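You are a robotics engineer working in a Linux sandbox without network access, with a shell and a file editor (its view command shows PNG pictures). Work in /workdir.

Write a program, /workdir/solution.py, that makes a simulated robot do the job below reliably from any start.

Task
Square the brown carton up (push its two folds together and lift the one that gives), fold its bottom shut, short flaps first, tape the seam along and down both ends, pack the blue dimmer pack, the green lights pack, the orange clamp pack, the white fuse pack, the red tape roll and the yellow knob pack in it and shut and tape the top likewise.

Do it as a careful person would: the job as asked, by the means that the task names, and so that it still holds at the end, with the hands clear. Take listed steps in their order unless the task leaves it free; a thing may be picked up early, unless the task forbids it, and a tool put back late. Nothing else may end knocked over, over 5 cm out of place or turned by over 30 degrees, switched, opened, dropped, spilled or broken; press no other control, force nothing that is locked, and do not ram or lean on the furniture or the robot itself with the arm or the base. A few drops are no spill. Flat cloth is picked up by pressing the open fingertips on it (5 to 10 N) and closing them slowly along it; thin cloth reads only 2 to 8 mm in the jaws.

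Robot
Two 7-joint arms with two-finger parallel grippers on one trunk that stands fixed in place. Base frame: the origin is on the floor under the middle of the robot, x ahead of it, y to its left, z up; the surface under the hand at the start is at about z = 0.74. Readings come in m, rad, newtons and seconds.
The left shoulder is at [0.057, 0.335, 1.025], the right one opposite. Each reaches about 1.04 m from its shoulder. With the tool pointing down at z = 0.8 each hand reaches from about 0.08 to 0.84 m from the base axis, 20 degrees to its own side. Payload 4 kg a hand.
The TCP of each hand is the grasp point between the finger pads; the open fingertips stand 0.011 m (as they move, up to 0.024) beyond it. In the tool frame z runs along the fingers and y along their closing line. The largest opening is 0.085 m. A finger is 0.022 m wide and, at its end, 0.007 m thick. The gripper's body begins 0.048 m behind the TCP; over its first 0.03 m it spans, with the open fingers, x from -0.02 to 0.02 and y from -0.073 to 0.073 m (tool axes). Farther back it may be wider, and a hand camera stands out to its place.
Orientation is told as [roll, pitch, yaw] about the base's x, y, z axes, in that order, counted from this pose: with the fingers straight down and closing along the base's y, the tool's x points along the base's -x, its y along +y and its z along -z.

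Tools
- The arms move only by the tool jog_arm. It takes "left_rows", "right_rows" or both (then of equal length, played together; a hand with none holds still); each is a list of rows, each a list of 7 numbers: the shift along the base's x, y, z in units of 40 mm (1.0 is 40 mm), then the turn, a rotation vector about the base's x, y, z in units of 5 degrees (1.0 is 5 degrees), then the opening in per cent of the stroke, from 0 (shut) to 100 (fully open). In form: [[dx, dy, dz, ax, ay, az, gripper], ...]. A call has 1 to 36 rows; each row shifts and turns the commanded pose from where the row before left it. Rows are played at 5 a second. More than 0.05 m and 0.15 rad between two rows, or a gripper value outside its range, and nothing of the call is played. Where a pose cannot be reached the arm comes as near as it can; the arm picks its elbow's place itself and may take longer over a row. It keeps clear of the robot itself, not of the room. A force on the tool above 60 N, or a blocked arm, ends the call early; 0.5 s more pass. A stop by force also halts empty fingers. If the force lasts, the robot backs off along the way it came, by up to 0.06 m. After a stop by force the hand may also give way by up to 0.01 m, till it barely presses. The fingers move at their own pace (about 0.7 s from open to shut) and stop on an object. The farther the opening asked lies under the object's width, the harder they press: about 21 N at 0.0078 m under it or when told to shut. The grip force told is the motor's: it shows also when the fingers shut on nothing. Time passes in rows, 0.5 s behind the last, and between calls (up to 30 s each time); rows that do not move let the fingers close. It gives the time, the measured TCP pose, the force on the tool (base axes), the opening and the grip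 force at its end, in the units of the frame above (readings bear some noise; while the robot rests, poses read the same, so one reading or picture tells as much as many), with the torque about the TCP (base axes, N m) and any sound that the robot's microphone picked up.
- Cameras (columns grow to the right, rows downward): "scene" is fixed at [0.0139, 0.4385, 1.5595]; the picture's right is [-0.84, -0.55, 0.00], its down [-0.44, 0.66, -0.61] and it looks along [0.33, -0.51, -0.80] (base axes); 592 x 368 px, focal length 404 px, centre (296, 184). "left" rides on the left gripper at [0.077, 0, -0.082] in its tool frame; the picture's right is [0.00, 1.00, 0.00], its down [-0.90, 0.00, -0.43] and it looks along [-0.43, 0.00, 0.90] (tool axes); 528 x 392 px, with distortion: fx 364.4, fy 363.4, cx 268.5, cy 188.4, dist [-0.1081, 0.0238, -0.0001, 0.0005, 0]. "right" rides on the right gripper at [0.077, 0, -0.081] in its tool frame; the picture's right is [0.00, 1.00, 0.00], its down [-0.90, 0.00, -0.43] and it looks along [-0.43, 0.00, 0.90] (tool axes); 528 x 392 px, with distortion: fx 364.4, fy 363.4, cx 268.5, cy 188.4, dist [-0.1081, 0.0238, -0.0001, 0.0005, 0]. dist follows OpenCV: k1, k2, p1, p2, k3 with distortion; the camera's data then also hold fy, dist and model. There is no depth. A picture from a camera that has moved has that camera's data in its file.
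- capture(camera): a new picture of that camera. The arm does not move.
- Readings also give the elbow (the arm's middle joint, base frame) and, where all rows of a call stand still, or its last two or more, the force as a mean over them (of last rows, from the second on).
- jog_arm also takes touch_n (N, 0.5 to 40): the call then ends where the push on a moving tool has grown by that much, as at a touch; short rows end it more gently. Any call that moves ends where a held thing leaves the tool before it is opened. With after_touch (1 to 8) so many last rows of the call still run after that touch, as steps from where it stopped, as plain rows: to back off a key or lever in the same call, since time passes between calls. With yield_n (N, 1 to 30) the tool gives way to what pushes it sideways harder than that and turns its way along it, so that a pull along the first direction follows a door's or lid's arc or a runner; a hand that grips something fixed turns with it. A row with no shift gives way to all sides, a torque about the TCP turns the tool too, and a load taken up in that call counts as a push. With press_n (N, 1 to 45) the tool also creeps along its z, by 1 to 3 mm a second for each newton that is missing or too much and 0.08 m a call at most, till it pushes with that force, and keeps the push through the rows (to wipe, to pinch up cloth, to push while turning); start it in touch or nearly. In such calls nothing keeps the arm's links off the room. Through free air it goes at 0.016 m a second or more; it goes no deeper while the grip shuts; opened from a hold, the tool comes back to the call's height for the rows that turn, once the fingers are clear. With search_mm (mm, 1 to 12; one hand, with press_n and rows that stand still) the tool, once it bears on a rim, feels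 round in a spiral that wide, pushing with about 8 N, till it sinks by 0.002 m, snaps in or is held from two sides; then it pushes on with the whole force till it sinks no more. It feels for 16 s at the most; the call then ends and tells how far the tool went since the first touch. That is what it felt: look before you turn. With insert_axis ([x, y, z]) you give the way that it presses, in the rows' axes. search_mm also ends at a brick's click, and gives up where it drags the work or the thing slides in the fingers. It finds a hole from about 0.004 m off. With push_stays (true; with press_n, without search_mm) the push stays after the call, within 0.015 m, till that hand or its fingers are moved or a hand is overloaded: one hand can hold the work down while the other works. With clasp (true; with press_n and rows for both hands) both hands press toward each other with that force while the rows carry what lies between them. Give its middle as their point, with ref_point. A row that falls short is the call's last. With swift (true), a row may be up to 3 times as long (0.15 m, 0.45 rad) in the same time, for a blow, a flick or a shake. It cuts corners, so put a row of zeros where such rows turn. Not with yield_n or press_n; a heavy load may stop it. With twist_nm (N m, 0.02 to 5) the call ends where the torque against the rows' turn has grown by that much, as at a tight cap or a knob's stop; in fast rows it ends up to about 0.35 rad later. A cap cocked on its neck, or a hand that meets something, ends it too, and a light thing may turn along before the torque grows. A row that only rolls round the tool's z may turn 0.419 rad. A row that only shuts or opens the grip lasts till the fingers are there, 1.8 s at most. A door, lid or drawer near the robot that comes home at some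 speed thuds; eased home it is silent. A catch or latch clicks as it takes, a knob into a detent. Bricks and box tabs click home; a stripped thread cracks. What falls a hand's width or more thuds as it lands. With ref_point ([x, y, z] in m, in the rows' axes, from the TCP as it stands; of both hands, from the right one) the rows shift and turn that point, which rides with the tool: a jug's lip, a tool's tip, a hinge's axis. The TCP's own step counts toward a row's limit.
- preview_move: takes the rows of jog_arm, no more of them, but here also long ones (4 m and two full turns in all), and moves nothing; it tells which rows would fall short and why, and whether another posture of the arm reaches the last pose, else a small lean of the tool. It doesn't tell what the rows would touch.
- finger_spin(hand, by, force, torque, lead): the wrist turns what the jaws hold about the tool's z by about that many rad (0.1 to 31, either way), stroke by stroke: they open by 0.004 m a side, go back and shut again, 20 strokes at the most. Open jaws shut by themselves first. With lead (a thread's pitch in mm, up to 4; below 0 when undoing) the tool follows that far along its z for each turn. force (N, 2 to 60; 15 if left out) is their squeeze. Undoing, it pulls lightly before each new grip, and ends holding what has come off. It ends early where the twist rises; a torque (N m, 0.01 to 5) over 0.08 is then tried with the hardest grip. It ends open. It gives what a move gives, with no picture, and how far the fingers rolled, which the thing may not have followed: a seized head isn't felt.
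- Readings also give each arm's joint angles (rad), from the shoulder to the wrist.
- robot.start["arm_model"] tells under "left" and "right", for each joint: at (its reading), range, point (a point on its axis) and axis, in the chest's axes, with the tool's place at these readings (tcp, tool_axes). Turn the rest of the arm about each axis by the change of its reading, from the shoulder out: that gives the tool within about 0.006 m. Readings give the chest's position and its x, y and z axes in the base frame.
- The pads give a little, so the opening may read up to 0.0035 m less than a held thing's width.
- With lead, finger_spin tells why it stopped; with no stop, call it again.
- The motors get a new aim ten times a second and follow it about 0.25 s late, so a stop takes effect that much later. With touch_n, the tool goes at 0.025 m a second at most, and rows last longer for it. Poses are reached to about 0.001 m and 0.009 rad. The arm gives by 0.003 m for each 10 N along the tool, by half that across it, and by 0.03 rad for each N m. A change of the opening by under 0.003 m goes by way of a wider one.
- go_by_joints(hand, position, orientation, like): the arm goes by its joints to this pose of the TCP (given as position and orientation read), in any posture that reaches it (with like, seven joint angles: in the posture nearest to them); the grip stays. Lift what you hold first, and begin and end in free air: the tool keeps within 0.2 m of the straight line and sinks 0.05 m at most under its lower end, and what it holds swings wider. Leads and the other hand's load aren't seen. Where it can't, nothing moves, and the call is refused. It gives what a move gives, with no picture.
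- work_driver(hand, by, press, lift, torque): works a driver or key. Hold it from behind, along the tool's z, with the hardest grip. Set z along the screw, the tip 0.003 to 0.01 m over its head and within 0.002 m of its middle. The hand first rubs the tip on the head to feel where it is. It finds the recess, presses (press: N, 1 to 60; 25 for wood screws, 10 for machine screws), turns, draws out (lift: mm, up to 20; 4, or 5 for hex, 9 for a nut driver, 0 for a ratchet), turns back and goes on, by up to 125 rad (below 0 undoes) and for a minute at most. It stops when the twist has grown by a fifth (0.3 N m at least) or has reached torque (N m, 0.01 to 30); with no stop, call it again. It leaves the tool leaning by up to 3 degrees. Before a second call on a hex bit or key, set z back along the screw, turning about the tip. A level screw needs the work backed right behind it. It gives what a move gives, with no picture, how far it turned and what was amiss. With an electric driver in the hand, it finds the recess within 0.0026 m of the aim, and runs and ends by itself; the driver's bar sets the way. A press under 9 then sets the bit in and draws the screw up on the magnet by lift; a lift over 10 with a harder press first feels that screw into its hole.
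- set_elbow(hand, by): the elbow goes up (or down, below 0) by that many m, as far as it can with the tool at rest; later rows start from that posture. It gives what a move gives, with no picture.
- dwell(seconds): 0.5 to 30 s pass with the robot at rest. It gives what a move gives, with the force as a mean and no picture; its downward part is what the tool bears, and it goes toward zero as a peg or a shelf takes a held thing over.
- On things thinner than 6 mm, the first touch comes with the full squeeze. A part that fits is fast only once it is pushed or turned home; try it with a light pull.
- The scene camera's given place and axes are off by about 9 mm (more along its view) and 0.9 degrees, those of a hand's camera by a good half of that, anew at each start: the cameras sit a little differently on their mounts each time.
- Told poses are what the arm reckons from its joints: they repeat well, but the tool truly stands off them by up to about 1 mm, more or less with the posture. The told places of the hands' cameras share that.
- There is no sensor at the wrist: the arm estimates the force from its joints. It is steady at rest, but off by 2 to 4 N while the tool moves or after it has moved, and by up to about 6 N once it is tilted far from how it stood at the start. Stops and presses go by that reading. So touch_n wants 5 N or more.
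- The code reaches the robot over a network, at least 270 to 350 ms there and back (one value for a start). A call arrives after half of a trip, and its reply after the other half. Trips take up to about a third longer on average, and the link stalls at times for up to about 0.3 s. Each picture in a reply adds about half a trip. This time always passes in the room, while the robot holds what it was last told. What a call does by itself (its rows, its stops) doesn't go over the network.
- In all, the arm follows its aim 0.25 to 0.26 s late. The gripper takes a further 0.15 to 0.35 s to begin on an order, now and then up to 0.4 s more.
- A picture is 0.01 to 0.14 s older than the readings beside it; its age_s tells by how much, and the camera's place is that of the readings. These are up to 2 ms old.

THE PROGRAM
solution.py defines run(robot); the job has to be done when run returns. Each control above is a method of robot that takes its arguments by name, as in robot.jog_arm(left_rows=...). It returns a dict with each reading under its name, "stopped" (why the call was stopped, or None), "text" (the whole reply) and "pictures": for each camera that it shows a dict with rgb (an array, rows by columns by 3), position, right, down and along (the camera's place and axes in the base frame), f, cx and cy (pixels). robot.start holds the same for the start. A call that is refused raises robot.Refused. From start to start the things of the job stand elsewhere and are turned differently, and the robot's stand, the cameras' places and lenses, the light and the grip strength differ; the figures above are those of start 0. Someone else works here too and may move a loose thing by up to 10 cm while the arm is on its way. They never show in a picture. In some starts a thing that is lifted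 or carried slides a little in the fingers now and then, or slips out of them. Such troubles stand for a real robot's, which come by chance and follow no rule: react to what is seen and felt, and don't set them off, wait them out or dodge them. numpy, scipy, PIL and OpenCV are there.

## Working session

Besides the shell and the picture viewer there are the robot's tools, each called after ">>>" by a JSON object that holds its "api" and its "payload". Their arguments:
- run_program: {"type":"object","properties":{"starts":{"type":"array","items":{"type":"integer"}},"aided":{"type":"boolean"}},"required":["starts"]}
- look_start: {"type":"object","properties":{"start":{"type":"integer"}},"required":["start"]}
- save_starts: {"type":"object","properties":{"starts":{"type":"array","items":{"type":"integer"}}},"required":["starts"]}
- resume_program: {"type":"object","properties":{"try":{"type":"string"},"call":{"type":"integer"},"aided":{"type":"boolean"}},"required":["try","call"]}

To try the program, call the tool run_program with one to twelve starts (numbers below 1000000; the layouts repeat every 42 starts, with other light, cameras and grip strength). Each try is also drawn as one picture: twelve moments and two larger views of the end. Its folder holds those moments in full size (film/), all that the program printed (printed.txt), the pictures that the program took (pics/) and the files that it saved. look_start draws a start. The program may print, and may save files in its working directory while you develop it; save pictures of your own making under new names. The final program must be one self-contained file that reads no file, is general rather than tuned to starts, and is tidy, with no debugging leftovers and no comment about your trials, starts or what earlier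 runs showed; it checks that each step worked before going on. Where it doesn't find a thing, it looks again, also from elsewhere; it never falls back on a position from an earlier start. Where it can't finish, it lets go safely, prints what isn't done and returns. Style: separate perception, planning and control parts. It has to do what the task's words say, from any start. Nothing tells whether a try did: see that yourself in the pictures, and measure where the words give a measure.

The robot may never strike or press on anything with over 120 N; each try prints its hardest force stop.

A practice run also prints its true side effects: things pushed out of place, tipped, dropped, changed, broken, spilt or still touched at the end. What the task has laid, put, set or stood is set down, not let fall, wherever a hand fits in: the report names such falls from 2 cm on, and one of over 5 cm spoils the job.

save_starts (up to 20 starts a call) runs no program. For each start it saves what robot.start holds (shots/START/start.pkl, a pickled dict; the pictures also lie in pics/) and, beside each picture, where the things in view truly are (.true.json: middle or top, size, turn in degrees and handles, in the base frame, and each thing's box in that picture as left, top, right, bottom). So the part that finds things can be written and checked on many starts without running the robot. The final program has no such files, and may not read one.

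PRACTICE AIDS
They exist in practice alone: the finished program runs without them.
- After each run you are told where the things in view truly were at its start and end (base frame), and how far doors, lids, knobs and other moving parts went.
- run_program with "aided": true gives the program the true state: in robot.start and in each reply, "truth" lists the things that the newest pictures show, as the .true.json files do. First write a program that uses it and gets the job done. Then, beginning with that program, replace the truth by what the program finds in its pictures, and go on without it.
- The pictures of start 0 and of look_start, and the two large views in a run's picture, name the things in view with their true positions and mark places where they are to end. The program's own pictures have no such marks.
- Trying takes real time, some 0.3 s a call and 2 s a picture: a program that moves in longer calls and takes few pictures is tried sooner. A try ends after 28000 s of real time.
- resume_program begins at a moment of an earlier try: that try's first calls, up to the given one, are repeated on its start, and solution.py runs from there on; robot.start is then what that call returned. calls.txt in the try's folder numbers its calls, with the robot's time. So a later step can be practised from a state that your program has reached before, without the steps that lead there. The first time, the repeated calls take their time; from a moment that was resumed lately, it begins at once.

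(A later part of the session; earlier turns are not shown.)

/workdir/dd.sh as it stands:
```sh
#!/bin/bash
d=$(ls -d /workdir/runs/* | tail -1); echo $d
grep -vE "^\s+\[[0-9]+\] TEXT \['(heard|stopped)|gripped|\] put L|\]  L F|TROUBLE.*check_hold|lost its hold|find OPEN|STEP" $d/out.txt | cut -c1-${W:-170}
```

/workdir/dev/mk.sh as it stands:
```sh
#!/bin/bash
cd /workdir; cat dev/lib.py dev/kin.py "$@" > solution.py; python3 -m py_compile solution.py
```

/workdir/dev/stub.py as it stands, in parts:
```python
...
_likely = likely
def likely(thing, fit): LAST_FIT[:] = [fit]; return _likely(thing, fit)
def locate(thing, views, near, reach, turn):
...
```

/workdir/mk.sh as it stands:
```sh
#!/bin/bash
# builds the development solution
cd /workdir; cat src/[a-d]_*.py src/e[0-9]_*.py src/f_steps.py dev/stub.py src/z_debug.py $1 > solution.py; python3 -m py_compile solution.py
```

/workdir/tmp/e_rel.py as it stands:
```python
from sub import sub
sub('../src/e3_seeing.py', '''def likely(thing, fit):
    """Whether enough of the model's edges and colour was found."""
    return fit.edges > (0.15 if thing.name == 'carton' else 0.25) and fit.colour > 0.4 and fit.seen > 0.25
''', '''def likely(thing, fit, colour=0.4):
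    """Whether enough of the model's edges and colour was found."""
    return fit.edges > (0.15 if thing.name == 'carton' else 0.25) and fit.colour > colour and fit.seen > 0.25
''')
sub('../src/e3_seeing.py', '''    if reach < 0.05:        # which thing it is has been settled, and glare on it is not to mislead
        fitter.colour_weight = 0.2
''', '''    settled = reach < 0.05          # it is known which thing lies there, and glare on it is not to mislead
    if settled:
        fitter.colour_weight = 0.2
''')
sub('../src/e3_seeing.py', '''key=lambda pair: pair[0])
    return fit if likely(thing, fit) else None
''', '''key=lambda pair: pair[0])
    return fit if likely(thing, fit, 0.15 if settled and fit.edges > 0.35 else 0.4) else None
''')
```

```bash
cd /workdir && cat src/c_moves.py src/d_control.py
```

```text
# ---------------------------------------------------------------- planning: the moves
# A move is a dict of the ways in which each hand can do its part, mostly in the frame of the thing worked on.
# The flat carton's frame lies on the table under the middle of its lower long wall, y toward the left fold.
# The squared carton's frame is in its middle, x along the seam, z toward the end that is being worked on.
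# The tape gun's frame is in its roller, x toward the nose, y toward the roll.

CLASP_OPENING = 0.06
STRADDLE_OPENING = 0.07
HOLD_OPENING = 0.04
GUN_OPENING = 0.055
TURNING_STYLES = ((1, 33, 60), (1, 33, 72), (1, 47, 60), (1, 47, 72), (1, 60, 72), (-1, 60, 33), (-1, 60, 47), (-1, 60, 60))

GUN_SWIVEL = 21.7                                                                       # of the gun in the fingers
GUN_PICK = frame((-0.188, 0.0335, 0), ry(-14) @ rz(180) @ DOWN)                         # the hand on the lying gun
GUN_GRIP = frame((-0.195, 0.0335, -0.0045), ry(-16 - GUN_SWIVEL) @ rz(180) @ DOWN)      # its handle's end against the palm
GUN_NOSE = vec(0.012, 0, -GUN_HALF)
GUN_BALLS = np.array([(0, 0, 0, 0.028), (-0.05, 0.025, 0, 0.035), (-0.105, 0.058, 0, 0.06), (-0.16, 0.035, 0, 0.03),
                      (-0.24, 0.0335, 0, 0.02), (-0.285, 0.0335, 0, 0.027)])
GUN_LOAD = np.column_stack([apply(inverse(GUN_GRIP), GUN_BALLS[:, :3]), GUN_BALLS[:, 3]])


def sighting(point, distance, R):
    """The hand's pose at which a point lies `distance` from its camera, amid what the fingers leave clear of the picture."""
    return with_point(point, R @ DOWN, (0.077 - distance * sin(16), 0, distance * cos(16) - 0.082))


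def surveying(point, yaw, pitch):
    return [Way(abs(more) / 40, view=sighting(point, distance, rz(yaw) @ ry(pitch + more)))
            for distance, more in ((0.43, 0), (0.41, 12), (0.45, -12))]


def viewing(hand, point, distance, yaw, side=None):
    """Look at a point from above, or from `side`; best with the picture's rows along the bearing `yaw`."""
    tilts = (0, 15, 30) if side is None else (50, 35)
    side = unit(vec(0.06 - point[0], 0.335 * SIDE[hand] - point[1], 0)) if side is None else side
    return {hand: [Way(cost + abs(tilt - tilts[0]) / 60,
                       view=sighting(point, distance + more, about(np.cross(EZ, side), tilt) @ rz(yaw + turn) @ ry(10)))
                   for turn, cost, more in ((-90, 0, 0), (90, 0, 0), (0, 0.3, 0.03), (180, 0.3, 0.03)) for tilt in tilts]}


def parking(hand, work):
    """Hold the hand high on its own side, well away from the place of work."""
    spots = [vec(x, y * SIDE[hand], 1.12) for x, y in ((0.4, 0.36), (0.36, 0.46), (0.32, 0.56), (0.28, 0.66))]
    return {hand: [Way(abs(turn) / 400 + 0.1 * i + 8 * max(0, 0.42 - norm((spot - work)[:2])), park=frame(spot, rz(turn) @ DOWN))
                   for i, spot in enumerate(spots) for turn in (0, -90, 90, 180)]}


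def dragging(start, goal):
    """Slide the flat carton over the table under the open fingertips of both hands; failing that, of one."""
    def way(y, turn, lean, cost):
        def tips(z):
            return with_point((0, y, z), rz(turn) @ ry(-lean) @ DOWN, (-FINGER * np.sign(lean), 0, tip_depth(STROKE)))

        return Way(cost + lean / 100, hover=start @ tips(0.12), above=start @ tips(0.025), press=start @ tips(0.004),
                   drag=course @ tips(0.004), clear=goal @ tips(0.1))

    course = [blend(start, goal, share) for share in np.linspace(0, 1, 4)]
    return [{hand: [way(y, turn * SIDE[hand], lean, cost) for turn, lean in ((0, 0), (0, 20), (-50, 20), (-90, 20))] for hand, y in spots.items()}
            for cost, spots in ((0, {'left': 0.04, 'right': -0.18}), (12, {'right': -0.07}), (12, {'left': -0.07}))]


def squaring(higher=0.0):
    """Push the folds together till the right one rises, lead it up and then past upright, as card springs back."""
    def left(y, lean):
        return with_point((0, y, 2 * FINGER * sin(lean)), rx(-lean) @ rz(-90) @ DOWN, (-FINGER, 0, tip_depth(CLASP_OPENING)))

    def right(y, z, lean, finger, yaw):
        side = finger * (STROKE / 2 + 0.001 * (finger + 1)) * cos(yaw)
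        return with_point((0, y, z), rx(lean) @ rz(yaw) @ DOWN, (0, side, tip_depth(STROKE)))

    def inward(a):
        return np.interp(a, (8, 20, 45), (0.025, 0.008, 0.002)), 0.11 * (1 - cos(a))

    def backing(a):
        return left(LENGTH / 2 - sum(inward(a)), np.interp(a, (20, 50, 90), (9, 13, 26)))

    def lifting(a, yaw):
        press, slide = inward(a)
        rise = WIDTH * sin(a) + np.interp(a, (8, 20, 90), (0.0087 + higher, 0.0024, -0.001))
        return right(-LENGTH / 2 - slide + press - WIDTH * cos(a), rise, 25, -1, yaw)

    def leaning(a, lean, yaw):
        return right(-LENGTH / 2 - 0.115 + STROKE - WIDTH * cos(a), 0.0035 + 0.137 * sin(a), lean, 1, yaw)

    opening, rising, over = (4, 8, 12, 16, 20), (30, 45, 60, 75, 90), np.linspace(99, 137, 5)
    near, up = left(LENGTH / 2 + 0.007, 9), backing(90)
    away = shifted(up, (0, 0.16, 0.24))
    ways = {'left': [Way(hover=raised(near, 0.12), above=raised(near, 0.02), down=near, push=backing(0),
                         open=[backing(a) for a in opening], rise=[backing(a) for a in rising], level=[up] * 2,
                         leave=[shifted(up, (0, 0.03, 0)), away], over=[away] * 5, back=[away] * 3)], 'right': []}
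    for yaw in (0, 180):
        near, up = right(-LENGTH / 2 - WIDTH - 0.010, 0.0087 + higher, 25, -1, yaw), leaning(90, 0, yaw)
        ways['right'].append(Way(
            hover=raised(near, 0.12), above=raised(near, 0.02), down=near, push=lifting(0, yaw),
            open=[lifting(a, yaw) for a in opening], rise=[lifting(a, yaw) for a in rising],
            level=[leaning(90, 25, yaw), up], leave=[up] * 2, over=[leaning(a, 0, yaw) for a in over],
            back=[leaning(115, 0, yaw), up, raised(up, 0.08)]))
    return ways


def wall_grip(normal, lean, slant, side, point):
    """Both fingertips on a wall; the hand stands `slant` degrees off it, toward `lean`, and may rock past 90."""
    R = axes_from(-(normal * sin(slant) + lean * cos(slant)), side * (normal * cos(slant) - lean * sin(slant)))
    edge = np.sign(cos(slant))
    return with_point(point + lean * FINGER * edge, R, (-FINGER * side * edge, 0, tip_depth(CLASP_OPENING)))


def clasping(course, goal, axis, half, middle, styles):
    """Clasp the carton by the two walls that face along `axis` and lead it through `course`.

    A style is the direction that the hand leans to, the side of its camera and its slant at each pose.
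    """
    ways = {hand: [] for hand in HANDS}
    for hand, (lean, side, slants) in itertools.product(HANDS, styles):
        normal, slants = axis * SIDE[hand], np.broadcast_to(slants, len(course))
        grips = [pose @ wall_grip(normal, lean, slant, side, middle + normal * (half - 0.006)) for pose, slant in zip(course, slants)]
        near, part = (shifted(grips[i], course[i][:3, :3] @ normal * 0.028) for i in (0, -1))
        ways[hand].append(Way(goal=goal, hover=raised(near, 0.1), near=near, clasp=grips[0], course=grips[1:-1],
                              land=grips[-1], part=part, clear=raised(part, 0.1)))
    return ways


def skimming(poses, corners, lifts):
    """The poses with the carton's lowest corner so far over the table."""
    return [raised(pose, TABLE_Z + lift - apply(pose, corners)[:, 2].min())
            for pose, lift in zip(poses, np.broadcast_to(lifts, len(poses)))]


def standing_up(start, goal):
    poses = skimming([blend(start, goal, share) for share in np.linspace(0, 1, 10)], TUBE.corners, 0.015)
    leans = [EZ * sin(a) - EY * cos(a) for a in (20, 40, 60, 80)]
    styles = [(lean, side, slant) for lean in leans for side, slant in ((1, 33), (1, 47), (-1, 66))]
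    return clasping([start] + poses + [goal], goal, EX, END, vec(0, 0, 0), styles)


def turning_over(start, middle):
    """Bring the carton to the pose `middle`, and turn it there end over end."""
    poses = [blend(start, middle, share) for share in np.linspace(0, 1, 4)]
    poses += [middle @ frame(R=ry(a)) for a in np.linspace(0, 180, 13)[1:]]
    shares = np.r_[np.zeros(5), np.linspace(0, 1, 13)[1:], 1]
    lifts = np.interp(shares[1:-1], (0, 0.3, 0.8, 1), (0.015, 0.05, 0.06, 0.03))
    course = [start] + skimming(poses, BOTTOM_TAPED.corners, lifts) + skimming(poses[-1:], BOTTOM_TAPED.corners, 0)
    styles = [(EZ, side, np.interp(shares, (0, 0.3, 0.7, 1), (first, 80, 100, 180 - last)))
              for side, first, last in TURNING_STYLES]
    return clasping(course, course[-1] @ frame(R=ry(180)), EY, WIDTH / 2 + CARD, EZ * -0.028, styles)


def reaching_sides():
    """The first part of turning the carton over."""
    return {hand: [Way(hover=way['hover'], near=way['near']) for way in ways]
            for hand, ways in turning_over(np.eye(4), np.eye(4)).items()}


def swinging(start, goal, lift):
    """Pinch a long flap and swing the empty carton round by it; one move for each hand."""
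    course = [raised(blend(start, goal, share), lift) for share in np.linspace(0, 1, 5)]
    grips = [frame((0, side * (WIDTH + CARD) / 2, RIM + 0.05), ry(pitch) @ rz(turn) @ DOWN)
             for side, turn, pitch in itertools.product((-1, 1), (0, 180), (0, -25, 25))]
    back = frame((0, 0, -0.07))
    return [{hand: [Way(hover=start @ grip @ back, pinch=start @ grip, lift=course[0] @ grip, course=course[1:] @ grip,
                        land=goal @ grip, clear=goal @ grip @ back) for grip in grips]} for hand in ('right', 'left')]


def hinge_of(side):
    """For the carton's sides in the order +x, +y, -x, -y: the outward direction, and the middle of the upper flap's crease."""
    outward = rz(90 * side) @ EX
    return outward, outward * vec(LENGTH + CARD, WIDTH + CARD, 0) / 2 + EZ * (RIM if side % 2 else RIM - CARD)


def leaning_out(outward, lean, aside):
    return about(outward, aside) @ axes_from(-(EZ * cos(lean) + outward * sin(lean)), outward)


def folding(side, shape, last, radius, leans):
    """Push a flap in with shut fingers. `leans` holds choices of (outward, sideways) lean of the hand."""
    def tip(angle, lean, aside):
        run, face = EZ * cos(angle) - outward * sin(angle), outward * cos(angle) + EZ * sin(angle)
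        R = leaning_out(outward, np.interp(angle, (110, 135), (lean, min(lean, 9))), aside)
        point = hinge + run * np.interp(angle, (0, 90), (0.05, radius)) + face * (CARD / 2 + FINGER * abs(face @ R[:, 0]))
        if side % 2 == 0:
            point[1] += 0.05 * R[1, 2]      # keeps the knuckles midway between the long flaps
        return with_point(point, R, (0, 0, tip_depth(0)))

    (outward, hinge), first = hinge_of(side), min(shape[1 + side], 0)
    return [Way(abs(lean[1]) / (100 if side % 2 else 40) + 0.4 * (lean[0] < 10), hover=shifted(tip(first, *lean), outward * 0.025 + EZ * 0.04),
                beside=shifted(tip(first, *lean), outward * 0.025), start=[tip(0, *lean), tip(24, *lean)],
                fold=[tip(a, *lean) for a in np.linspace(24, last, 8)[1:]],
                back=[tip(a, *lean) for a in np.linspace(last, 40, 5)[1:]] + [shifted(tip(40, *lean), outward * 0.04 + EZ * 0.06)])
            for lean in leans]


def short_flaps(shape, empty):
    """In the empty carton they can be folded so far that they stay level."""
    last, leans = (152, ((15, 0), (2, 0), (15, -14))) if empty else (112, ((15, 0), (15, -20), (2, 0), (2, -20)))
    return {hand: folding(1 - SIDE[hand], shape, last, 0.05, leans) for hand in HANDS}


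def long_leans(hand):
    return (30, 0), (45, 0), (30, -20 * SIDE[hand]), (30, 20 * SIDE[hand])


def long_flaps(shape, hands=HANDS):
    return {hand: folding(2 - SIDE[hand], shape, 97, 0.04, long_leans(hand)) for hand in hands}


def spreading(shape):
    """Bend both long flaps a little outward from inside, so that the short ones pass between them."""
    def ways(side, leans):
        def finger(angle, lean, aside):
            edge = hinge + (FLAP + CARD / 2) * (EZ * cos(angle) - outward * sin(angle))
            return with_point(edge - outward * CARD / 2, leaning_out(outward, lean, aside), (FINGER, 0, tip_depth(0) - 0.02))

        (outward, hinge), first = hinge_of(side), max(shape[1 + side], 0) + 12
        return [Way(abs(lean[1]) / 100, hover=raised(finger(first, *lean), 0.06), inside=finger(first, *lean),
                    spread=[finger(0, *lean), finger(-22, *lean)], back=[finger(5, *lean), raised(finger(5, *lean), 0.05)]) for lean in leans]

    return {hand: ways(2 - SIDE[hand], long_leans(hand)) for hand in HANDS}


def pressing(spot, depth, opening, turns, height=0.09):
    """The left hand's fingertips come down on a spot of the carton's top, with any of the turns given."""
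    return {'left': [Way(cost, **{stage: with_point((*spot, TOP + z), R @ DOWN, (0, 0, tip_depth(opening)))
                                  for stage, z in (('hover', height), ('press', -depth))}) for R, cost in turns]}


def keeping_short_flaps():
    return pressing((0, 0.028), 0.009, STROKE, [(rx(-3) @ rz(-90), 0), (rx(-10) @ rz(-90), 0.3)])


def straddling():
    """Hold both long flaps down, a finger on each."""
    turns = [(rz(yaw) @ ry(-lean), abs(yaw) / 150) for yaw, lean in ((0, 8), (0, 15), (-25, 8), (-25, 15), (-40, 22))]
    return pressing((-0.047, 0), 0.007, STRADDLE_OPENING, turns, 0.07)


def steadying():
    """Hold the carton down behind the gun."""
    turns = [(rz(yaw) @ rx(-lean) @ rz(-90), yaw / 150 + abs(lean - 30) / 50) for yaw in (0, 30) for lean in (30, 45)]
    return pressing((0.045, 0.02), 0.007, HOLD_OPENING, turns, 0.05)


def taping():
    """Roll up the far end, along the seam and down the near end, and tilt the blade into the tape."""
    def at(*marks):
        return [frame((x, 0, TOP + z), ry(pitch) @ rx(90)) @ GUN_GRIP for x, z, pitch in marks]

    out, on = END + ROLLER, ROLLER - 0.004
    middle = Way(along=at((0.03, on, 86), (0, on, 74), (-0.03, on - 0.002, 62), (-0.06, on - 0.004, 50), (-0.09, on - 0.006, 38)))
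    near = Way(corner=at((-0.09, on - 0.006, 38), (0.002 - END, on, 37), (-out, on + 0.003, 37), (-out - 0.009, 0.002, 37),
                         (-out - 0.008, -0.014, 37)),
               press=at((0.008 - out, -0.014, 37)), leg=at((0.008 - out, -0.046, 37)),
               cut=at((0.008 - out, -0.046, 55), (0.008 - out, -0.046, 61)),
               leave=at((-out - 0.012, -0.044, 58), (-out - 0.025, -0.036, 66), (-out - 0.03, -0.01, 70)))
    return {'right': [Way(then=(middle, near), hover=at((out + 0.015, 0.08, 68)),
                          beside=at((out + 0.018, 0.03, 74), (out + 0.018, -0.015, 86), (out + 0.015, -0.048, 86)),
                          press=at((out - 0.014, -0.048, 86)), leg=at((out - 0.014, -0.01, 86)),
                          corner=at((out - 0.005, 0.004, 86), (END + 0.003, ROLLER, 86), (END - 0.006, on + 0.003, 86), (END - 0.016, on, 86)),
                          along=at((0.03, on, 86)))]}


def starting_tape():
    """The left hand holds the flaps down while the right one begins to tape."""
    move = taping()
    rest = len(move['right'][0].path) - 1
    return {'left': [Way(way.cost, hover=way['hover'], press=[way['press'][0]] * rest) for way in straddling()['left']], **move}


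def tilted_gun(grip, angle):
    """The hand's pose when it keeps its pitch while the gun, held by `grip`, turns about its nose on the table."""
    return frame(GUN_NOSE + ry(angle) @ (place(grip) - GUN_NOSE), GUN_PICK[:3, :3])


def taking_gun():
    """Lift the handle with a light grip, so that the gun swivels till the handle's end rests against the palm."""
    swivel = [tilted_gun(GUN_PICK, a) for a in np.linspace(0, GUN_SWIVEL, 5)[1:]]
    return {'right': [Way(hover=raised(GUN_PICK, 0.12), above=raised(GUN_PICK, 0.03), grip=GUN_PICK, swivel=swivel,
                          lift=raised(swivel[-1], 0.13))]}


def setting_down(lower):
    """Set a held thing down through these poses of the hand."""
    return Way(hover=raised(lower[0], 0.1), above=raised(lower[0], 0.01), lower=lower, clear=raised(lower[-1], 0.12))


def laying_gun():
    return setting_down([tilted_gun(GUN_GRIP, a) for a in np.linspace(GUN_SWIVEL, 0.6, 5)])


def good_grip(good):
    """The hand on a good, across its width; it leans so that it keeps clear of the carton's end."""
    _, width, height = good.size
    pitch = np.interp(abs(good.along), (0.02, 0.021, 0.045, 0.062), (-12, 12, 12, 20))
    grip = with_point((0, 0, height / 2 - min(0.022, height - 0.006)), ry(pitch) @ rz(180) @ DOWN,
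                      (FINGER * np.sign(pitch), 0, tip_depth(width)))
    grip[0, 3] = 0.012 * sin(pitch)
    return grip


def putting(good, box, along):
    """Set a held good on a place in the carton: the ways, for either hand."""
    facings = (0, 180) if abs(along) < 0.02 else (0,) if along < 0 else (180,)
    puts = [box @ good.slot(along) @ frame((0, 0, 0.001), rz(facing)) @ good_grip(good) for facing in facings]
    overs = [raised(put, place(box)[2] + RIM + FLAP + 0.06 - place(put)[2]) for put in puts]
    return [Way(over=over, put=put, clear=over) for put, over in zip(puts, overs)]


def packing(good, pose, box):
    """The same, beginning with taking the good."""
    ways = []
    for way, turn in itertools.product(putting(good, box, good.along), range(0, 360, 90 if good.size[0] == good.size[1] else 180)):
        pick, over = pose @ frame(R=rz(turn)) @ good_grip(good), way['over'][0]
        up = blend(pick, over, 0.15)
        up[2, 3] = over[2, 3]
        ways.append(Way(hover=raised(pick, 0.1), above=raised(pick, 0.03), grip=pick, lift=raised(pick, 0.07), up=up, **way.stages))
    return ways


def fetching(good, pose, home):
    """Bring a fallen good back to its own place; the hand turns it flat on the way."""
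    ways, back = [], frame((0, 0, -0.04))
    for turn, angle, facing in itertools.product(range(0, 360, 90), range(-180, 180, 15), (0, 180)):
        width, lean = good.size[(1 + turn // 90) % 2], wrap(angle, 180)
        tips, tilt = (0, 0, tip_depth(width)), max(0, abs(lean) - 45)       # by `tilt` it settles when it is let go
        pick = pose @ with_point((0, 0, 0), rz(turn) @ ry(angle) @ DOWN, tips)
        put = home @ with_point((0, 0, 0.001 + 0.03 * sin(tilt)), rz(turn + facing) @ ry(np.clip(lean, -45, 45)) @ DOWN, tips)
        if pick[2, 2] < -0.55 and abs(pick[2, 1]) < 0.6 and tilt < 20:
            ways.append(Way(8 * width + 2 * abs(pick[2, 1]) + pick[2, 2] + 1 + abs(lean) / 100,
                            hover=raised(pick @ back, 0.06), above=pick @ back, grip=pick,
                            up=[raised(pick, 0.06), raised(blend(pick, put, 0.1), 0.22)], over=[raised(put, 0.22), raised(put, 0.03)],
                            put=put, clear=[put @ back, raised(put @ back, 0.06)]))
    return ways

# ---------------------------------------------------------------- control

class Arms:
    """The two arms: queues rows for them, plays the rows and keeps the latest readings."""

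    ROW_TIME = 0.2
    ROWS_A_CALL = 36

    def __init__(self, robot, planner):
        self.robot, self.planner, self.read = robot, planner, robot.start
        self.aim = {h: self.pose(h) for h in HANDS}         # where the queued rows end
        self.opening = {h: STROKE for h in HANDS}
        self.load = {h: NO_LOAD for h in HANDS}
        self.holding = {}                                   # for each hand that holds something: its width
        self.last_held = frame()                            # where a hand was when it last ceased to hold something
        self.queue, self.heard = [], []

    def call(self, name, **arguments):
        reply = getattr(self.robot, name)(**arguments)
        for sounds in re.findall(r'heard: (.*)', reply['text']):
            self.heard += sounds.split(', ')
        if 'left_position' in reply:
            self.read = reply
        return reply

    def check_hold(self):
        for hand, width in list(self.holding.items()):
            if abs(self.width(hand) - width) > min(0.007, 0.6 * width):
                self.forget_queue()
                self.let_go(hand)
                raise Lost(f'the {hand} hand has lost its hold')

    def forget_queue(self):
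        self.queue, self.aim = [], {h: self.pose(h) for h in HANDS}

    def let_go(self, hand):
        if self.holding.pop(hand, None):
            self.last_held = self.pose(hand)
        self.load[hand] = NO_LOAD

    def pose(self, hand):
        turn = Rotation.from_euler('xyz', self.read[hand + '_orientation']).as_matrix()
        return frame(self.read[hand + '_position'], turn @ DOWN)

    def joints(self, hand):
        return np.array(self.read[hand + '_joint angles'])

    def force(self, hand):
        return np.array(self.read[hand + '_ft_force'])

    def width(self, hand):
        return self.read[hand + '_width']

    def squeeze(self, axis):
        """How hard the hands push toward each other along an axis that points to the left one."""
        return (self.force('left') - self.force('right')) @ axis / 2

    def lag(self, hand, point):
        """How far a point of the tool frame is held back from its aim."""
        return apply(self.aim[hand], point) - apply(self.pose(hand), point)

    def picture(self, camera):
        return self.call('capture', camera=camera)['pictures'][camera]

    def add(self, paths, speed=0.24, turn=0.74, opening=None):
        """Queue a path (or one pose) for each of the hands named, to be played together."""
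        self.opening.update(opening or {})
        paths = {h: np.reshape(path, (-1, 4, 4)) for h, path in paths.items()}
        for i in range(max(map(len, paths.values()))):
            goal = {h: path[min(i, len(path) - 1)] for h, path in paths.items()}
            n = max(pieces(self.aim[h], goal[h], speed * self.ROW_TIME, turn * self.ROW_TIME) for h in goal)
            for j in range(n):
                poses = {h: blend(self.aim[h], goal[h], (j + 1) / n) for h in goal}
                self.queue.append((dict(self.aim) if j == 0 else {**self.queue[-1][0], **self.queue[-1][1]},
                                   poses, dict(self.opening)))
            self.aim.update(goal)
        return self

    def follow(self, ways, stage, speed=0.24, turn=0.74, opening=None):
        """Queue one stage of each hand's way; with `opening`, all these hands take it."""
        return self.add({h: way[stage] for h, way in ways.items()}, speed, turn,
                        None if opening is None else dict.fromkeys(ways, opening))

    def pause(self, hands, rows, opening=None):
        """Queue rows that stand still."""
        return self.add({h: [self.aim[h]] * rows for h in hands}, opening=None if opening is None else dict.fromkeys(hands, opening))

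    def play(self, **options):
        """Play the queue. Returns whether it ended early at a touch."""
        queue, self.queue = self.queue, []
        while queue:
            part, queue = queue[:self.ROWS_A_CALL], queue[self.ROWS_A_CALL:]
            hands = [h for h in HANDS if any(h in poses for _, poses, _ in part)]
            rows = {h + '_rows': [self.row(before[h], poses.get(h, before[h]), opening[h])
                                  for before, poses, opening in part] for h in hands}
            stop = self.call('jog_arm', **rows, **options)['stopped']
            self.check_hold()
            if not stop:
                continue
            goal, row = dict(self.aim), re.search(r'row (\d+)', stop)
            self.aim = {h: self.pose(h) for h in HANDS}
            if 'touch_n' in options and 'as much as was asked' in stop:
                return True
            if 'left the tool' not in stop or not row:
                raise Trouble('an arm was stopped: ' + stop)
            left_over = part[int(row.group(1)) - 1:] + queue        # a pushing hand came free: go on
            before, poses, opening = left_over[0]
            self.add({**before, **poses}, opening=opening)
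            queue, self.queue = self.queue + left_over[1:], []
            self.aim, self.opening = goal, dict(left_over[-1][2])
        return False

    @staticmethod
    def row(before, after, opening):
        step, turn = (place(after) - place(before)) / 0.04, np.degrees(turn_between(before, after)) / 5
        return [*map(float, step), *map(float, turn), float(np.clip(100 * opening / STROKE, 0, 100))]

    def move(self, paths, speed=0.24, turn=0.74, opening=None, **options):
        return self.add(paths, speed, turn, opening).play(**options)

    def swing(self, hand, postures):
        """Go straight through joint space to each of the postures. Returns whether the robot let it."""
        self.play()
        for goal in postures:
            start = self.joints(hand)
            steps = np.linspace(start, goal, int(np.abs(goal - start).max() / 1.1) + 2)
            for before, q in zip(steps, steps[1:]):
                if not (self.go_to(hand, q) or self.go_to(hand, (before + q) / 2) and self.go_to(hand, q)):
                    return False
        return True

    def go_to(self, hand, q):
        p, R, _, _ = self.planner.chains[hand].forward(q[None])
        angles = Rotation.from_matrix(R[0] @ DOWN).as_euler('xyz')
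        try:
            stop = self.call('go_by_joints', hand=hand, position=p[0].tolist(), orientation=angles.tolist(), like=q.tolist())['stopped']
        except self.robot.Refused:
            return False
        self.aim[hand] = self.pose(hand)
        self.check_hold()
        if stop:
            raise Trouble('an arm was stopped: ' + stop)
        return True

    def set_elbow_for(self, hand, way, touches):
        """With the tool at rest, put the elbow where it is best for a way that goes on from here."""
        self.play()
        _, rise, _ = self.planner.rate_sequel(hand, self.joints(hand)[None], way, self.load[hand], touches)
        if abs(rise[0]) > 0.003:
            self.call('set_elbow', hand=hand, by=float(rise[0]))

    def grasp(self, hand, width, opening=0):
        """Shut the fingers on something that is `width` wide."""
        self.pause([hand], 1, opening).play()
        self.holding[hand] = width
        self.check_hold()

    def release(self, hand, opening):
        self.play()
        self.let_go(hand)
        self.pause([hand], 1, opening).play()

    def draw_back(self):
        """Give up what was planned, and take the hands off the work: backward first, then up."""
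        self.forget_queue()
        backs = {h: self.aim[h] @ frame((0, 0, -0.04)) for h in HANDS if place(self.aim[h])[2] < TABLE_Z + 0.3}
        if backs:
            self.move({h: [back, raised(back, 0.08)] for h, back in backs.items()}, 0.1)

    def approach(self, moves, touches=(), opening=None):
        """Choose among moves, and among their ways, and go to the start. Returns each hand's way, or None."""
        self.play()
        cost, order = BARRED, None
        for move in moves if isinstance(moves, list) else [moves]:
            cost, order = min((cost, order), self.planner.choose(self, move, touches), key=lambda pair: pair[0])
            if cost < GOOD * len(move):
                break
        if order is None:
            return None
        plans = dict(order)
        if opening is not None:
            self.opening.update({h: opening[h] if isinstance(opening, dict) else opening for h in plans})
        if len(order) == 2 and not any(plan.postures for plan in plans.values()) and \
                ball_gap(plans['left'].lead_balls[:, None], plans['right'].lead_balls).min() > 0.04:
            self.add({h: refine([self.aim[h]] + plan.lead, step=0.047, turn=0.146)[0][1:] for h, plan in order})
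        else:
            for hand, plan in order:
                if plan.lead:
                    self.add({hand: plan.lead})
                if plan.postures:
                    if not self.swing(hand, plan.postures):
                        return None
                    self.add({hand: plan.way.path[0]})
        self.play()
        self.aim.update({h: self.pose(h) for h in plans})
        return {h: plan.way for h, plan in order}
```

```bash
cd /workdir/tmp && sed -i "s#'../src/e3_seeing.py'#'src/e3_seeing.py'#" e_rel.py && python3 e_rel.py && cd .. && sed -i 's/^def likely(thing, fit): LAST_FIT\[:\] = \[fit\]; return _likely(thing, fit)/def likely(thing, fit, *a): LAST_FIT[:] = [fit]; return _likely(thing, fit, *a)/' dev/stub.py && grep -n "def likely" dev/stub.py dev/*.py tmp/*.py; cat src/a_geometry.py; cat tmp/q7.out
```

```text
dev/stub.py:59:def likely(thing, fit, *a): LAST_FIT[:] = [fit]; return _likely(thing, fit, *a)
dev/stub.py:59:def likely(thing, fit, *a): LAST_FIT[:] = [fit]; return _likely(thing, fit, *a)
tmp/e_rel.py:2:sub('src/e3_seeing.py', '''def likely(thing, fit):
tmp/e_rel.py:5:''', '''def likely(thing, fit, colour=0.4):
tmp/final.py:1561:def likely(thing, fit):
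tmp/final2.py:1551:def likely(thing, fit):
tmp/q7.py:16:        def likely(t,f): FIT.append(f); return lk(t,f)
tmp/sol_mock.py:1559:def likely(thing, fit):
tmp/sol_mock.py:2256:def likely(thing, fit): LAST_FIT[:] = [fit]; return _likely(thing, fit)
"""Square up a flat carton, shut and tape its bottom, pack six goods, shut and tape its top.

Parts: geometry, planning (kinematics, room, posture choice), control (the two arms),
perception (what the cameras show) and the steps of the job.
Lengths are in metres, angles in degrees; poses are 4 x 4 matrices in the base frame.
"""
import contextlib
import copy
import functools
import itertools
import re
from collections import namedtuple

import cv2
import numpy as np
from scipy import ndimage, optimize
from scipy.spatial.transform import Rotation

# ---------------------------------------------------------------- geometry

HANDS = ('left', 'right')
SIDE = {'left': 1, 'right': -1}
OTHER = {'left': 'right', 'right': 'left'}
DOWN = np.diag([-1.0, 1.0, -1.0])   # tool axes with the fingers straight down
EX, EY, EZ = np.eye(3)
TABLE_Z = 0.74
STROKE = 0.085                      # largest opening of a gripper
FINGER = 0.011                      # half the width of a finger

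inverse = np.linalg.inv
norm = np.linalg.norm


class Trouble(Exception):
    """A step did not work."""


class Lost(Trouble):
    """A hand does not hold what it should."""


def vec(*values):
    return np.array(values, float)


def unit(v):
    return v / norm(v)


def sin(a):
    return np.sin(np.radians(a))


def cos(a):
    return np.cos(np.radians(a))


def atan2(y, x):
    return np.degrees(np.arctan2(y, x))


def wrap(a, period=360):
    return (a + period / 2) % period - period / 2


def about(axis, a):
    return Rotation.from_rotvec(np.radians(a) * axis).as_matrix()


def rx(a):
    return about(EX, a)


def ry(a):
    return about(EY, a)


def rz(a):
    return about(EZ, a)


def frame(p=(0, 0, 0), R=np.eye(3)):
    M = np.eye(4)
    M[:3, :3], M[:3, 3] = R, p
    return M


def place(M):
    return M[:3, 3]


def yaw_of(M):
    return atan2(M[1, 0], M[0, 0])


def apply(M, points):
    return np.asarray(points, float) @ M[:3, :3].T + M[:3, 3]


def shifted(M, step):
    return frame(step) @ M


def raised(M, by):
    return shifted(M, (0, 0, by))


def with_point(point, R, offset):
    """The pose with axes R whose own point `offset` lies at `point`."""
    return frame(np.asarray(point, float) - R @ np.asarray(offset, float), R)


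def axes_from(z, x):
    """Axes with the given z, and x as near to the given one as can be."""
    z = unit(np.asarray(z, float))
    x = unit(x - z * (x @ z))
    return np.column_stack([x, np.cross(z, x), z])


def turn_between(A, B):
    """Rotation vector (rad) from pose A to pose B."""
    return Rotation.from_matrix(B[:3, :3] @ A[:3, :3].T).as_rotvec()


def blend(A, B, share):
    R = Rotation.from_rotvec(turn_between(A, B) * share).as_matrix() @ A[:3, :3]
    return frame(place(A) + (place(B) - place(A)) * share, R)


def pieces(A, B, step, turn):
    """How many pieces of at most `step` m and `turn` rad lead from A to B."""
    return max(1, int(np.ceil(max(norm(place(B) - place(A)) / step, norm(turn_between(A, B)) / turn) - 1e-6)))


def refine(*paths, step=0.04, turn=0.16):
    """Paths of equal length, cut into short pieces together."""
    fine = [[path[0]] for path in paths]
    for i in range(1, len(paths[0])):
        n = max(pieces(path[i - 1], path[i], step, turn) for path in paths)
        for path, out in zip(paths, fine):
            out += [blend(path[i - 1], path[i], (j + 1) / n) for j in range(n)]
    return fine


def tip_depth(opening):
    """How far the fingertips stand beyond the TCP at this opening."""
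    return float(np.interp(opening, (0, 0.02, 0.045, 0.065, STROKE), (0.024, 0.0235, 0.021, 0.017, 0.011)))


# ---------------------------------------------------------------- the things

LENGTH, WIDTH, HEIGHT = 0.2, 0.14, 0.101    # the carton, between its creases
CARD = 0.0035
FLAP = 0.07
RIM = HEIGHT / 2                            # these four count from the carton's middle
TOP = RIM + CARD / 2
END = LENGTH / 2 + CARD
FLOOR = 0.0055 - RIM
HEADROOM = 0.088                            # from its floor up to its shut flaps
TAPE = 0.048                                # width of the tape
ROLLER = 0.012                              # radius of the tape gun's roller
HANDLE = 0.022                              # thickness of its handle
GUN_HALF = 0.029                            # half the gun's thickness
BOARD = 0.011                               # thickness of the board under the goods
LEAN = 30                                   # of the leaflet, which stands behind the carton


class Thing:
    """A thing, or one state of it, and the block that it fills in its own frame."""

    def __init__(self, name, low, high):
        self.name, self.low, self.high = name, vec(*low), vec(*high)
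        self.middle, self.size = (self.low + self.high) / 2, self.high - self.low
        self.corners = np.array(list(itertools.product(*zip(low, high))))


class Carton(Thing):
    """The squared carton: whether its lower end is shut, and how far the flaps of its upper end are folded in."""

    def __init__(self, shut, short, long):
        below, above = 0.002 if shut else FLAP, max(CARD, FLAP * cos(long))
        super().__init__('carton', (-END, -WIDTH / 2 - CARD, -RIM - below), (END, WIDTH / 2 + CARD, RIM + above))
        self.shut, self.short, self.long = shut, short, long


class Good(Thing):
    """A good, and its place in the carton: how far along the seam, and how high over the floor."""

    def __init__(self, name, size, along, base):
        super().__init__(name, -vec(*size) / 2, vec(*size) / 2)
        self.along, self.base, self.colour = along, base, name.split()[0]

    def slot(self, along):
        return frame((along, 0, FLOOR + self.base + self.high[2]))


FLAT = Thing('carton', (-RIM - FLAP, -LENGTH / 2 - WIDTH, 0), (RIM + FLAP, LENGTH / 2, 0.013))
LYING, TUBE = Carton(False, 0, 0), Carton(False, 0, 0)
BOTTOM_BEGUN, BOTTOM_FOLDED, BOTTOM_TAPED = Carton(False, 90, 0), Carton(False, 90, 48), Carton(False, 90, 90)
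OPEN, TOP_BEGUN, TOP_FOLDED, TOP_TAPED = Carton(True, 0, 0), Carton(True, 61, 0), Carton(True, 80, 48), Carton(True, 90, 90)
GUN = Thing('tape gun', (-0.295, -0.012, -GUN_HALF), (0.012, 0.113, GUN_HALF))
GOODS_BOARD = Thing('goods board', (-0.145, -0.1, 0), (0.145, 0.1, BOARD))
LEAFLET = Thing('leaflet', (0, -0.21, 0), (0.193, 0.21, 0.265))
GOODS = (Good('blue dimmer pack', (0.072, 0.05, 0.04), -0.044, 0),
         Good('green lights pack', (0.076, 0.052, 0.04), 0.046, 0),
         Good('orange clamp pack', (0.06, 0.042, 0.03), -0.06, 0.04),
         Good('white fuse pack', (0.054, 0.036, 0.022), 0.003, 0.04),
         Good('red tape roll', (0.054, 0.054, 0.019), 0.003, 0.062),
         Good('yellow knob pack', (0.046, 0.046, 0.028), 0.061, 0.04))
AMONG_GOODS = (GOODS_BOARD.name, *(good.name for good in GOODS))
SQUARED = frame((0, -0.11, WIDTH / 2 + CARD), rz(90) @ rx(-90))     # where the squared carton lies, from the flat one


def stand(x, y, yaw, thing, level=TABLE_Z):
    """The pose of a thing that stands on the table."""
    return frame((x, y, level - thing.low[2]), rz(yaw))


def offset(A, B, reach=0.12):
    """How far a thing's points, up to `reach` from its middle, lie apart at two poses."""
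    return norm(place(A) - place(B)) + reach * norm(turn_between(A, B))


def distance_of(thing, A, B):
    """The same for a thing's ends; a roll's turn does not count."""
    return offset(A, B, 0 if 'roll' in thing.name else thing.size.max() / 2)


def outside(thing, pose, point):
    """How far a point lies outside a thing."""
    return norm(np.maximum(np.abs(apply(inverse(pose), point) - thing.middle) - thing.size / 2, 0))
```

```bash
cd /workdir && echo 18 > last.txt && ./mk.sh dev/drop.py && sed -i 's/def likely(t,f): FIT.append(f); return lk(t,f)/def likely(t,f,*a): FIT.append(f); return lk(t,f,*a)/' tmp/q7.py; cat tmp/q7.out
```

```text
(no output)
```

>>> {"api": "resume_program", "payload": {"try": "054_start58", "call": 187, "aided": true}}

```text
start 58: the program ran to its end; ended at 1356 s after 288 calls; force stops 0; side effects: none; picture: runs/060_start58/film.png
truly, at the start (base frame, m): brown carton middle [0.389, -0.167, 0.742], turned -79.0 degrees; blue dimmer pack middle [0.49, 0.142, 0.771], turned -88.0 degrees; brown carton inside top [0.345, -0.175, 0.813], turned -79.0 degrees; green lights pack middle [0.49, 0.036, 0.771], turned -92.0 degrees; orange clamp pack middle [0.39, 0.142, 0.766], turned -93.0 degrees; white fuse pack middle [0.39, 0.036, 0.762], turned -86.0 degrees; red tape roll middle [0.292, 0.142, 0.76], turned -90.0 degrees; yellow knob pack middle [0.292, 0.036, 0.765], turned -94.0 degrees; carton leaflet middle [0.666, -0.246, 0.873], turned -88.0 degrees; brown carton back top flap middle [0.501, -0.287, 0.751], turned to 0.0 degrees (shut 90.0, open 0.0); brown carton back wall middle [0.416, -0.304, 0.751], turned to 178.0 degrees (shut 90.0, open 0.0); goods board middle [0.39, 0.09,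 0.745], turned -90.0 degrees; brown carton front top flap middle [0.474, -0.15, 0.742], turned to 0.0 degrees (shut 90.0, open 0.0); brown carton left top flap middle [0.464, -0.121, 0.748], turned to 0.0 degrees (shut 90.0, open 0.0); blue t-shirt middle [0.653, 0.333, 0.788], its own corners (two of the hem, then the upper outer ends) [[0.644, 0.427, 0.748], [0.672, 0.323, 0.746], [0.523, 0.413, 0.756], [0.712, 0.402, 0.745]], the middle of its top edge [0.62, 0.222, 0.748], 12% lying open; grey laundry basket middle [0.63, 0.325, 0.785], turned 180.0 degrees
truly, at the end (base frame, m): brown carton middle [0.361, -0.15, 0.792], turned 46.0 degrees; blue tape gun middle [0.399, -0.614, 0.769], turned 19.0 degrees
truly, parts that move: brown carton back top flap turns from 90 (shut) to 0 (open) degrees: 0 at the start, -22.4 to 90.1 on the way, 89.9 at the end; brown carton back wall turns from 90 (shut) to 0 (open) degrees: 178 at the start, 91.3 to 178 on the way, 91.3 at the end; brown carton front top flap turns from 90 (shut) to 0 (open) degrees: 0 at the start, -18.4 to 90.3 on the way, 90.3 at the end; brown carton left top flap turns from 90 (shut) to 0 (open) degrees: 0 at the start, -1.4 to 94.3 on the way, 90 at the end; brown carton right top flap turns from 90 (shut) to 0 (open) degrees: 0.2 at the start, 0.2 to 93.9 on the way, 90 at the end; brown carton left wall turns from 90 (shut) to 0 (open) degrees: 88.7 at the start, 88.7 to 88.7 on the way, 88.7 at the end; brown carton right wall turns from 90 (shut) to 0 (open) degrees: 88.7 at the start, 88.7 to 88.7 on the way, 88.7 at the end; brown carton right bottom flap turns from 90 (shut) to 0 (open) degrees: 90 at the start, 89.7 to 90 on the way, 89.7 at the end
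```

```bash
cd /workdir; ./dd.sh; cat tmp/q7.out | tail -30
```

```text
/workdir/runs/060_start58
/workdir/runs/054_start58/ck_8.pkl 618.3
[194 632s] DROPPED blue dimmer pack ['main', 'do', 'pack', 'take', 'play'] [0.46 0.04 0.97] tool z [-0.1  0.2 -1. ] ['thud']
[197 636s] INSIDE blue dimmer pack False true [0.222 0.194 0.04 ] yaw 147 tilt 90 age 0
[199 641s] FALLEN blue d [0.46 0.04] [0.441 0.1   0.782] -32 tilt 90 e0.54 c0.82 s1.00 true [0.442 0.1   0.787] yaw 147 tilt 90 age 0
[203 649s] FALLEN blue d [0.44 0.1 ] [0.442 0.099 0.787] -71 tilt 89 e0.55 c0.98 s1.00 true [0.442 0.1   0.787] yaw 147 tilt 90 age 0
[203 649s]   plan retrieve fetch 0.9s cost 3.1 [('l', '3.1', 0, 1, 0)]
[203 649s]   plan retrieve fetch 3.7s cost 100.0 []
[205 661s] moved blue dimmer p 1 e0.51 c0.76 s1.00 true [ 0.5 -1.2 -0.1 56.2]
[213 681s] find blue dimmer p l [0.49  0.137] -88 off 5 e0.65 c0.95 s1.00 err [ 0.9 -0.4  0.  -0.5] 
[224 711s] packed blue dimmer pack [ 1. -0. -0.] 0 180
[231 728s] DROPPED green lights pack ['main', 'do', 'pack', 'take', 'play'] [ 0.46 -0.1   0.97] tool z [ 0.1  0.2 -1. ] ['thud', 'thud']
[234 734s] INSIDE green lights pack False true [0.153 0.066 0.019] yaw -124 tilt 8 age 0
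[236 738s] FALLEN green  [0.48 0.03] [ 0.474 -0.041  0.764] 57 tilt 8 e0.46 c0.90 s0.93 true [ 0.472 -0.043  0.766] yaw -124 tilt 8 age 0
[240 746s] FALLEN green  [ 0.47 -0.04] [ 0.472 -0.044  0.765] 56 tilt 8 e0.48 c0.73 s0.89 true [ 0.472 -0.043  0.766] yaw -124 tilt 8 age 0
[240 746s]   plan retrieve fetch 3.8s cost 100.0 []
[250 775s] find green lights  l [0.49  0.036] -92 off 1 e0.58 c0.88 s1.00 err [-0.  -0.9  0.   0.1] 
[261 803s] packed green lights pack [ 1.  0. -0.] -0 0
[268 819s] DROPPED orange clamp pack ['main', 'do', 'pack', 'take', 'play'] [0.39 0.01 0.97] tool z [-0.2  0.2 -0.9] ['thud', 'thud']
[271 822s] INSIDE orange clamp pack False true [0.219 0.158 0.025] yaw -94 tilt 90 age 0
[273 827s] FALLEN orange [0.39 0.01] [0.451 0.066 0.766] -93 tilt 90 e0.55 c0.94 s1.00 true [0.45  0.066 0.772] yaw -94 tilt 90 age 0
[277 835s] FALLEN orange [0.45 0.07] [0.45  0.065 0.772] 86 tilt 90 e0.51 c0.74 s1.00 true [0.45  0.066 0.772] yaw -94 tilt 90 age 0
[277 835s]   plan retrieve fetch 0.9s cost 3.7 [('l', '3.7', 4, 0, 1)]
[277 835s]   plan retrieve fetch 3.5s cost 100.0 []
[281 849s] moved orange clamp  1 e0.67 c0.95 s1.00 true [ 0.2 -1.   0.1 83.4]
[289 867s] find orange clamp  l [0.394 0.141] 88 off 4 e0.67 c0.95 s1.00 err [ 0.9 -1.3  0.  -0.4] 
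[300 895s] packed orange clamp pack [-0. -0. -0.] -0 180
[307 909s] DROPPED white fuse pack ['main', 'do', 'pack', 'take', 'play'] [0.39 0.03 0.85] tool z [-0.   0.2 -1. ] ['thud', 'thud']
[310 916s] INSIDE white fuse pack False true [0.158 0.181 0.015] yaw -84 tilt 0 age 0
[312 920s] FALLEN white  [0.39 0.03] [0.39  0.035 0.762] 96 tilt 0 e0.60 c0.96 s1.00 true [0.39  0.036 0.762] yaw -84 tilt 0 age 0
[316 930s] FALLEN white  [0.39 0.03] [0.39  0.035 0.762] 97 tilt 0 e0.51 c0.66 s1.00 true [0.39  0.036 0.762] yaw -84 tilt 0 age 0
[327 958s] packed white fuse pack [-1.  0. -0.] -0 0
[334 973s] DROPPED red tape roll ['main', 'do', 'pack', 'take', 'play'] [0.29 0.14 0.85] tool z [ 0.1  0.2 -1. ] ['thud', 'thud']
[337 980s] INSIDE red tape roll False true [0.163 0.323 0.013] yaw -90 tilt 0 age 0
[339 985s] FALLEN red ta [0.29 0.14] [0.291 0.141 0.76 ] 0 tilt 0 e0.56 c0.99 s1.00 true [0.291 0.142 0.76 ] yaw -90 tilt 0 age 0
[343 992s] FALLEN red ta [0.29 0.14] [0.291 0.142 0.76 ] 9 tilt 0 e0.54 c0.93 s1.00 true [0.291 0.142 0.76 ] yaw -90 tilt 0 age 0
[354 1023s] packed red tape roll [1. 1. 0.] 81 0
[361 1039s] DROPPED yellow knob pack ['main', 'do', 'pack', 'take', 'play'] [ 0.36 -0.05  0.97] tool z [ 0.3  0.1 -0.9] ['thud', 'thud']
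[364 1045s] INSIDE yellow knob pack False true [0.034 0.101 0.007] yaw 135 tilt 180 age 1
[366 1050s] FALLEN yellow [ 0.36 -0.05] [ 0.364 -0.108  0.754] -43 tilt 0 e0.51 c0.88 s0.98 true [ 0.365 -0.108  0.754] yaw 135 tilt 180 age 0
[370 1060s] FALLEN yellow [ 0.36 -0.11] [ 0.365 -0.109  0.754] 45 tilt 0 e0.52 c0.92 s1.00 true [ 0.365 -0.108  0.754] yaw 135 tilt 180 age 0
[370 1060s]   plan retrieve fetch 2.3s cost 100.0 []
[383 1096s] find yellow knob p l [0.29  0.034] -5 off 2 e0.68 c0.88 s1.00 err [-0.5 -1.3  0.  -0.6] 
[394 1121s] packed yellow knob pack [ 1.  1. -0.] 1 180
[398 1134s] spread L F[ 3. -3. -1.] e[ 1. -0.  1.] w0.0 R F[-7.  5.  2.] e[-2.  1.  0.] w0.0
[411 1170s] start L F[ 3.  4. -0.] e[ 3.  2. -0.] w0.0 R F[-6. -4. -2.] e[-1. -1. -0.] w0.0
[415 1185s] find TOP_BEGUN l [ 0.413 -0.198] 47 off 3 e0.36 c0.69 s1.00 [ 0 59 -5 59 -7] err [-2.6  0.6  0.   0.6] 
[418 1195s] kept L F[-2.  1.  4.] e[-0.  0.  2.] w85.6 R F[-1.  1. -1.] e[0. 0. 0.] w85.3
[424 1215s] long L F[ 0. -0.  8.] e[ 1. -2.  5.] w0.0 R F[-2.  2.  8.] e[-0.  0.  4.] w0.0
[428 1228s] find TOP_FOLDED l [ 0.413 -0.197] 47 off 1 e0.43 c0.80 s1.00 [-2 84 48 84 49] err [-0.7  0.   0.   0.1] 
[430 1234s] find GUN r [ 0.553 -0.615] 19 off 4 e0.56 c0.96 s1.00 err [0.1 1.2 0.  0.3] 
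[438 1252s] lifted L F[-0.  2. -2.] e[0. 0. 0.] w85.3 R F[-1. -0. -7.] e[-0.  0.  1.] w22.0
[445 1267s] GRIP [-0.  0. -0.] 0.2 0
[446 1271s] straddled L F[ 0.  2. 12.] e[ 1. -1.  8.] w73.2 R F[-2.  3. -6.] e[ 0.  0. -0.] w22.0
[448 1276s] lag 0.0108 0.0
[448 1276s] far L F[-0.  3. 10.] e[ 1. -1.  8.] w72.8 R F[ 4.  8. -5.] e[2. 3. 1.] w22.0
[449 1281s] half L F[-1.  1. 10.] e[ 1. -1.  7.] w72.8 R F[-1.  6.  3.] e[-0.  0.  4.] w22.0
[453 1293s] along L F[-2.  2. -0.] e[-0.  0. -2.] w70.4 R F[-1.  6.  2.] e[ 1. -0.  3.] w22.0
[455 1298s] steadied L F[-4.  4. 21.] e[-2. -2. 12.] w42.0 R F[-2.  4.  1.] e[0. 0. 3.] w22.0
[457 1303s] lag 0.0056 0.0
[457 1303s] near L F[-2.  6. 20.] e[-2. -2. 12.] w42.0 R F[-7. -2. -4.] e[-1. -3. -1.] w22.4
[458 1305s] leg L F[-3.  6. 20.] e[-2. -2. 12.] w42.0 R F[-6. -0. -4.] e[-1. -2.  0.] w22.4
[458 1305s] HEARD rrrrrrrrrrr
[459 1308s] cut L F[-4.  5. 19.] e[-2. -2. 12.] w42.0 R F[-9. -4. -8.] e[-2. -2.  1.] w22.8
[461 1312s] HEARD ['snap', 'rip', 'snap', 'rip', 'snap']
[462 1312s] GRIP [ 1.  0. -1.] 2.3 0
[469 1334s] find TOP_TAPED l [ 0.414 -0.199] 46 off 2 e0.53 c0.63 s1.00 [-2 90 90 90 90] err [-0.3 -0.6  0.   0.1] 
[469 1334s] SEAM 0.89
[471 1339s] LEG 1 0.088
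[473 1348s] LEG -1 0.088
[475 1356s] DONE
find BOTTOM_TAPED 23 ok 17 e [0.06 0.09 0.48] c [0.66 0.67 0.75] err [ 1.3 36.  58. ]
      05458 168 l False [0.08 0.86 0.79] [ 54. -10.  84.]
      05459 157 l False [0.06 0.68 1.  ] [27. 10. 79.]
      05460 162 r False [0.11 0.68 1.  ] [-3.  3. 10.]
      05462 165 l False [0.11 0.84 0.94] [ 18. -32.  28.]
      05463 205 l False [0.12 0.9  0.73] [ 47. -33.  85.]
      05464 177 l False [0.07 0.67 1.  ] [33.  9. 17.]
find TOP_TAPED 11 ok 11 e [0.47 0.5  0.51] c [0.73 0.74 0.75] err [0.9 1.5 2.1]
find green lights pack 17 ok 14 e [0.27 0.28 0.4 ] c [0.19 0.19 0.72] err [  0.7 117.6 117.8]
      05465 36 l False [0.28 0.19 1.  ] [-56. 103.  -1.]
      05465 77 l False [0.27 0.19 1.  ] [-56. 104.  -2.]
      05465 120 l False [0.28 0.19 1.  ] [-55. 104.  -1.]
find survey green lights pack 25 ok 25 e [0.39 0.39 0.41] c [0.75 0.77 0.79] err [0.9 1.6 2. ]
find survey orange clamp pack 22 ok 22 e [0.47 0.48 0.5 ] c [0.55 0.86 0.89] err [0.8 1.6 2.4]
is_at BOTTOM_TAPED 14 ok 14 e [0.28 0.31 0.42] c [0.81 0.81 0.86] err [1.  1.8 2.5]
is_at green lights pack 13 ok 13 e [0.48 0.49 0.56] c [0.54 0.57 0.63] err [0.9 1.3 1.7]
is_at orange clamp pack 11 ok 11 e [0.56 0.57 0.59] c [0.92 0.92 0.93] err [0.9 1.6 1.8]
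packed green lights pack 11 ok 11 e [0.44 0.46 0.49] c [0.42 0.43 0.44] err [1.1 1.9 2. ]
packed orange clamp pack 11 ok 11 e [0.35 0.49 0.52] c [0.79 0.8  0.83] err [1.5 2.6 9.4]
```

```bash
cd /workdir && rm -f last.txt cheat.txt && ./mk.sh
```

```text
(no output)
```

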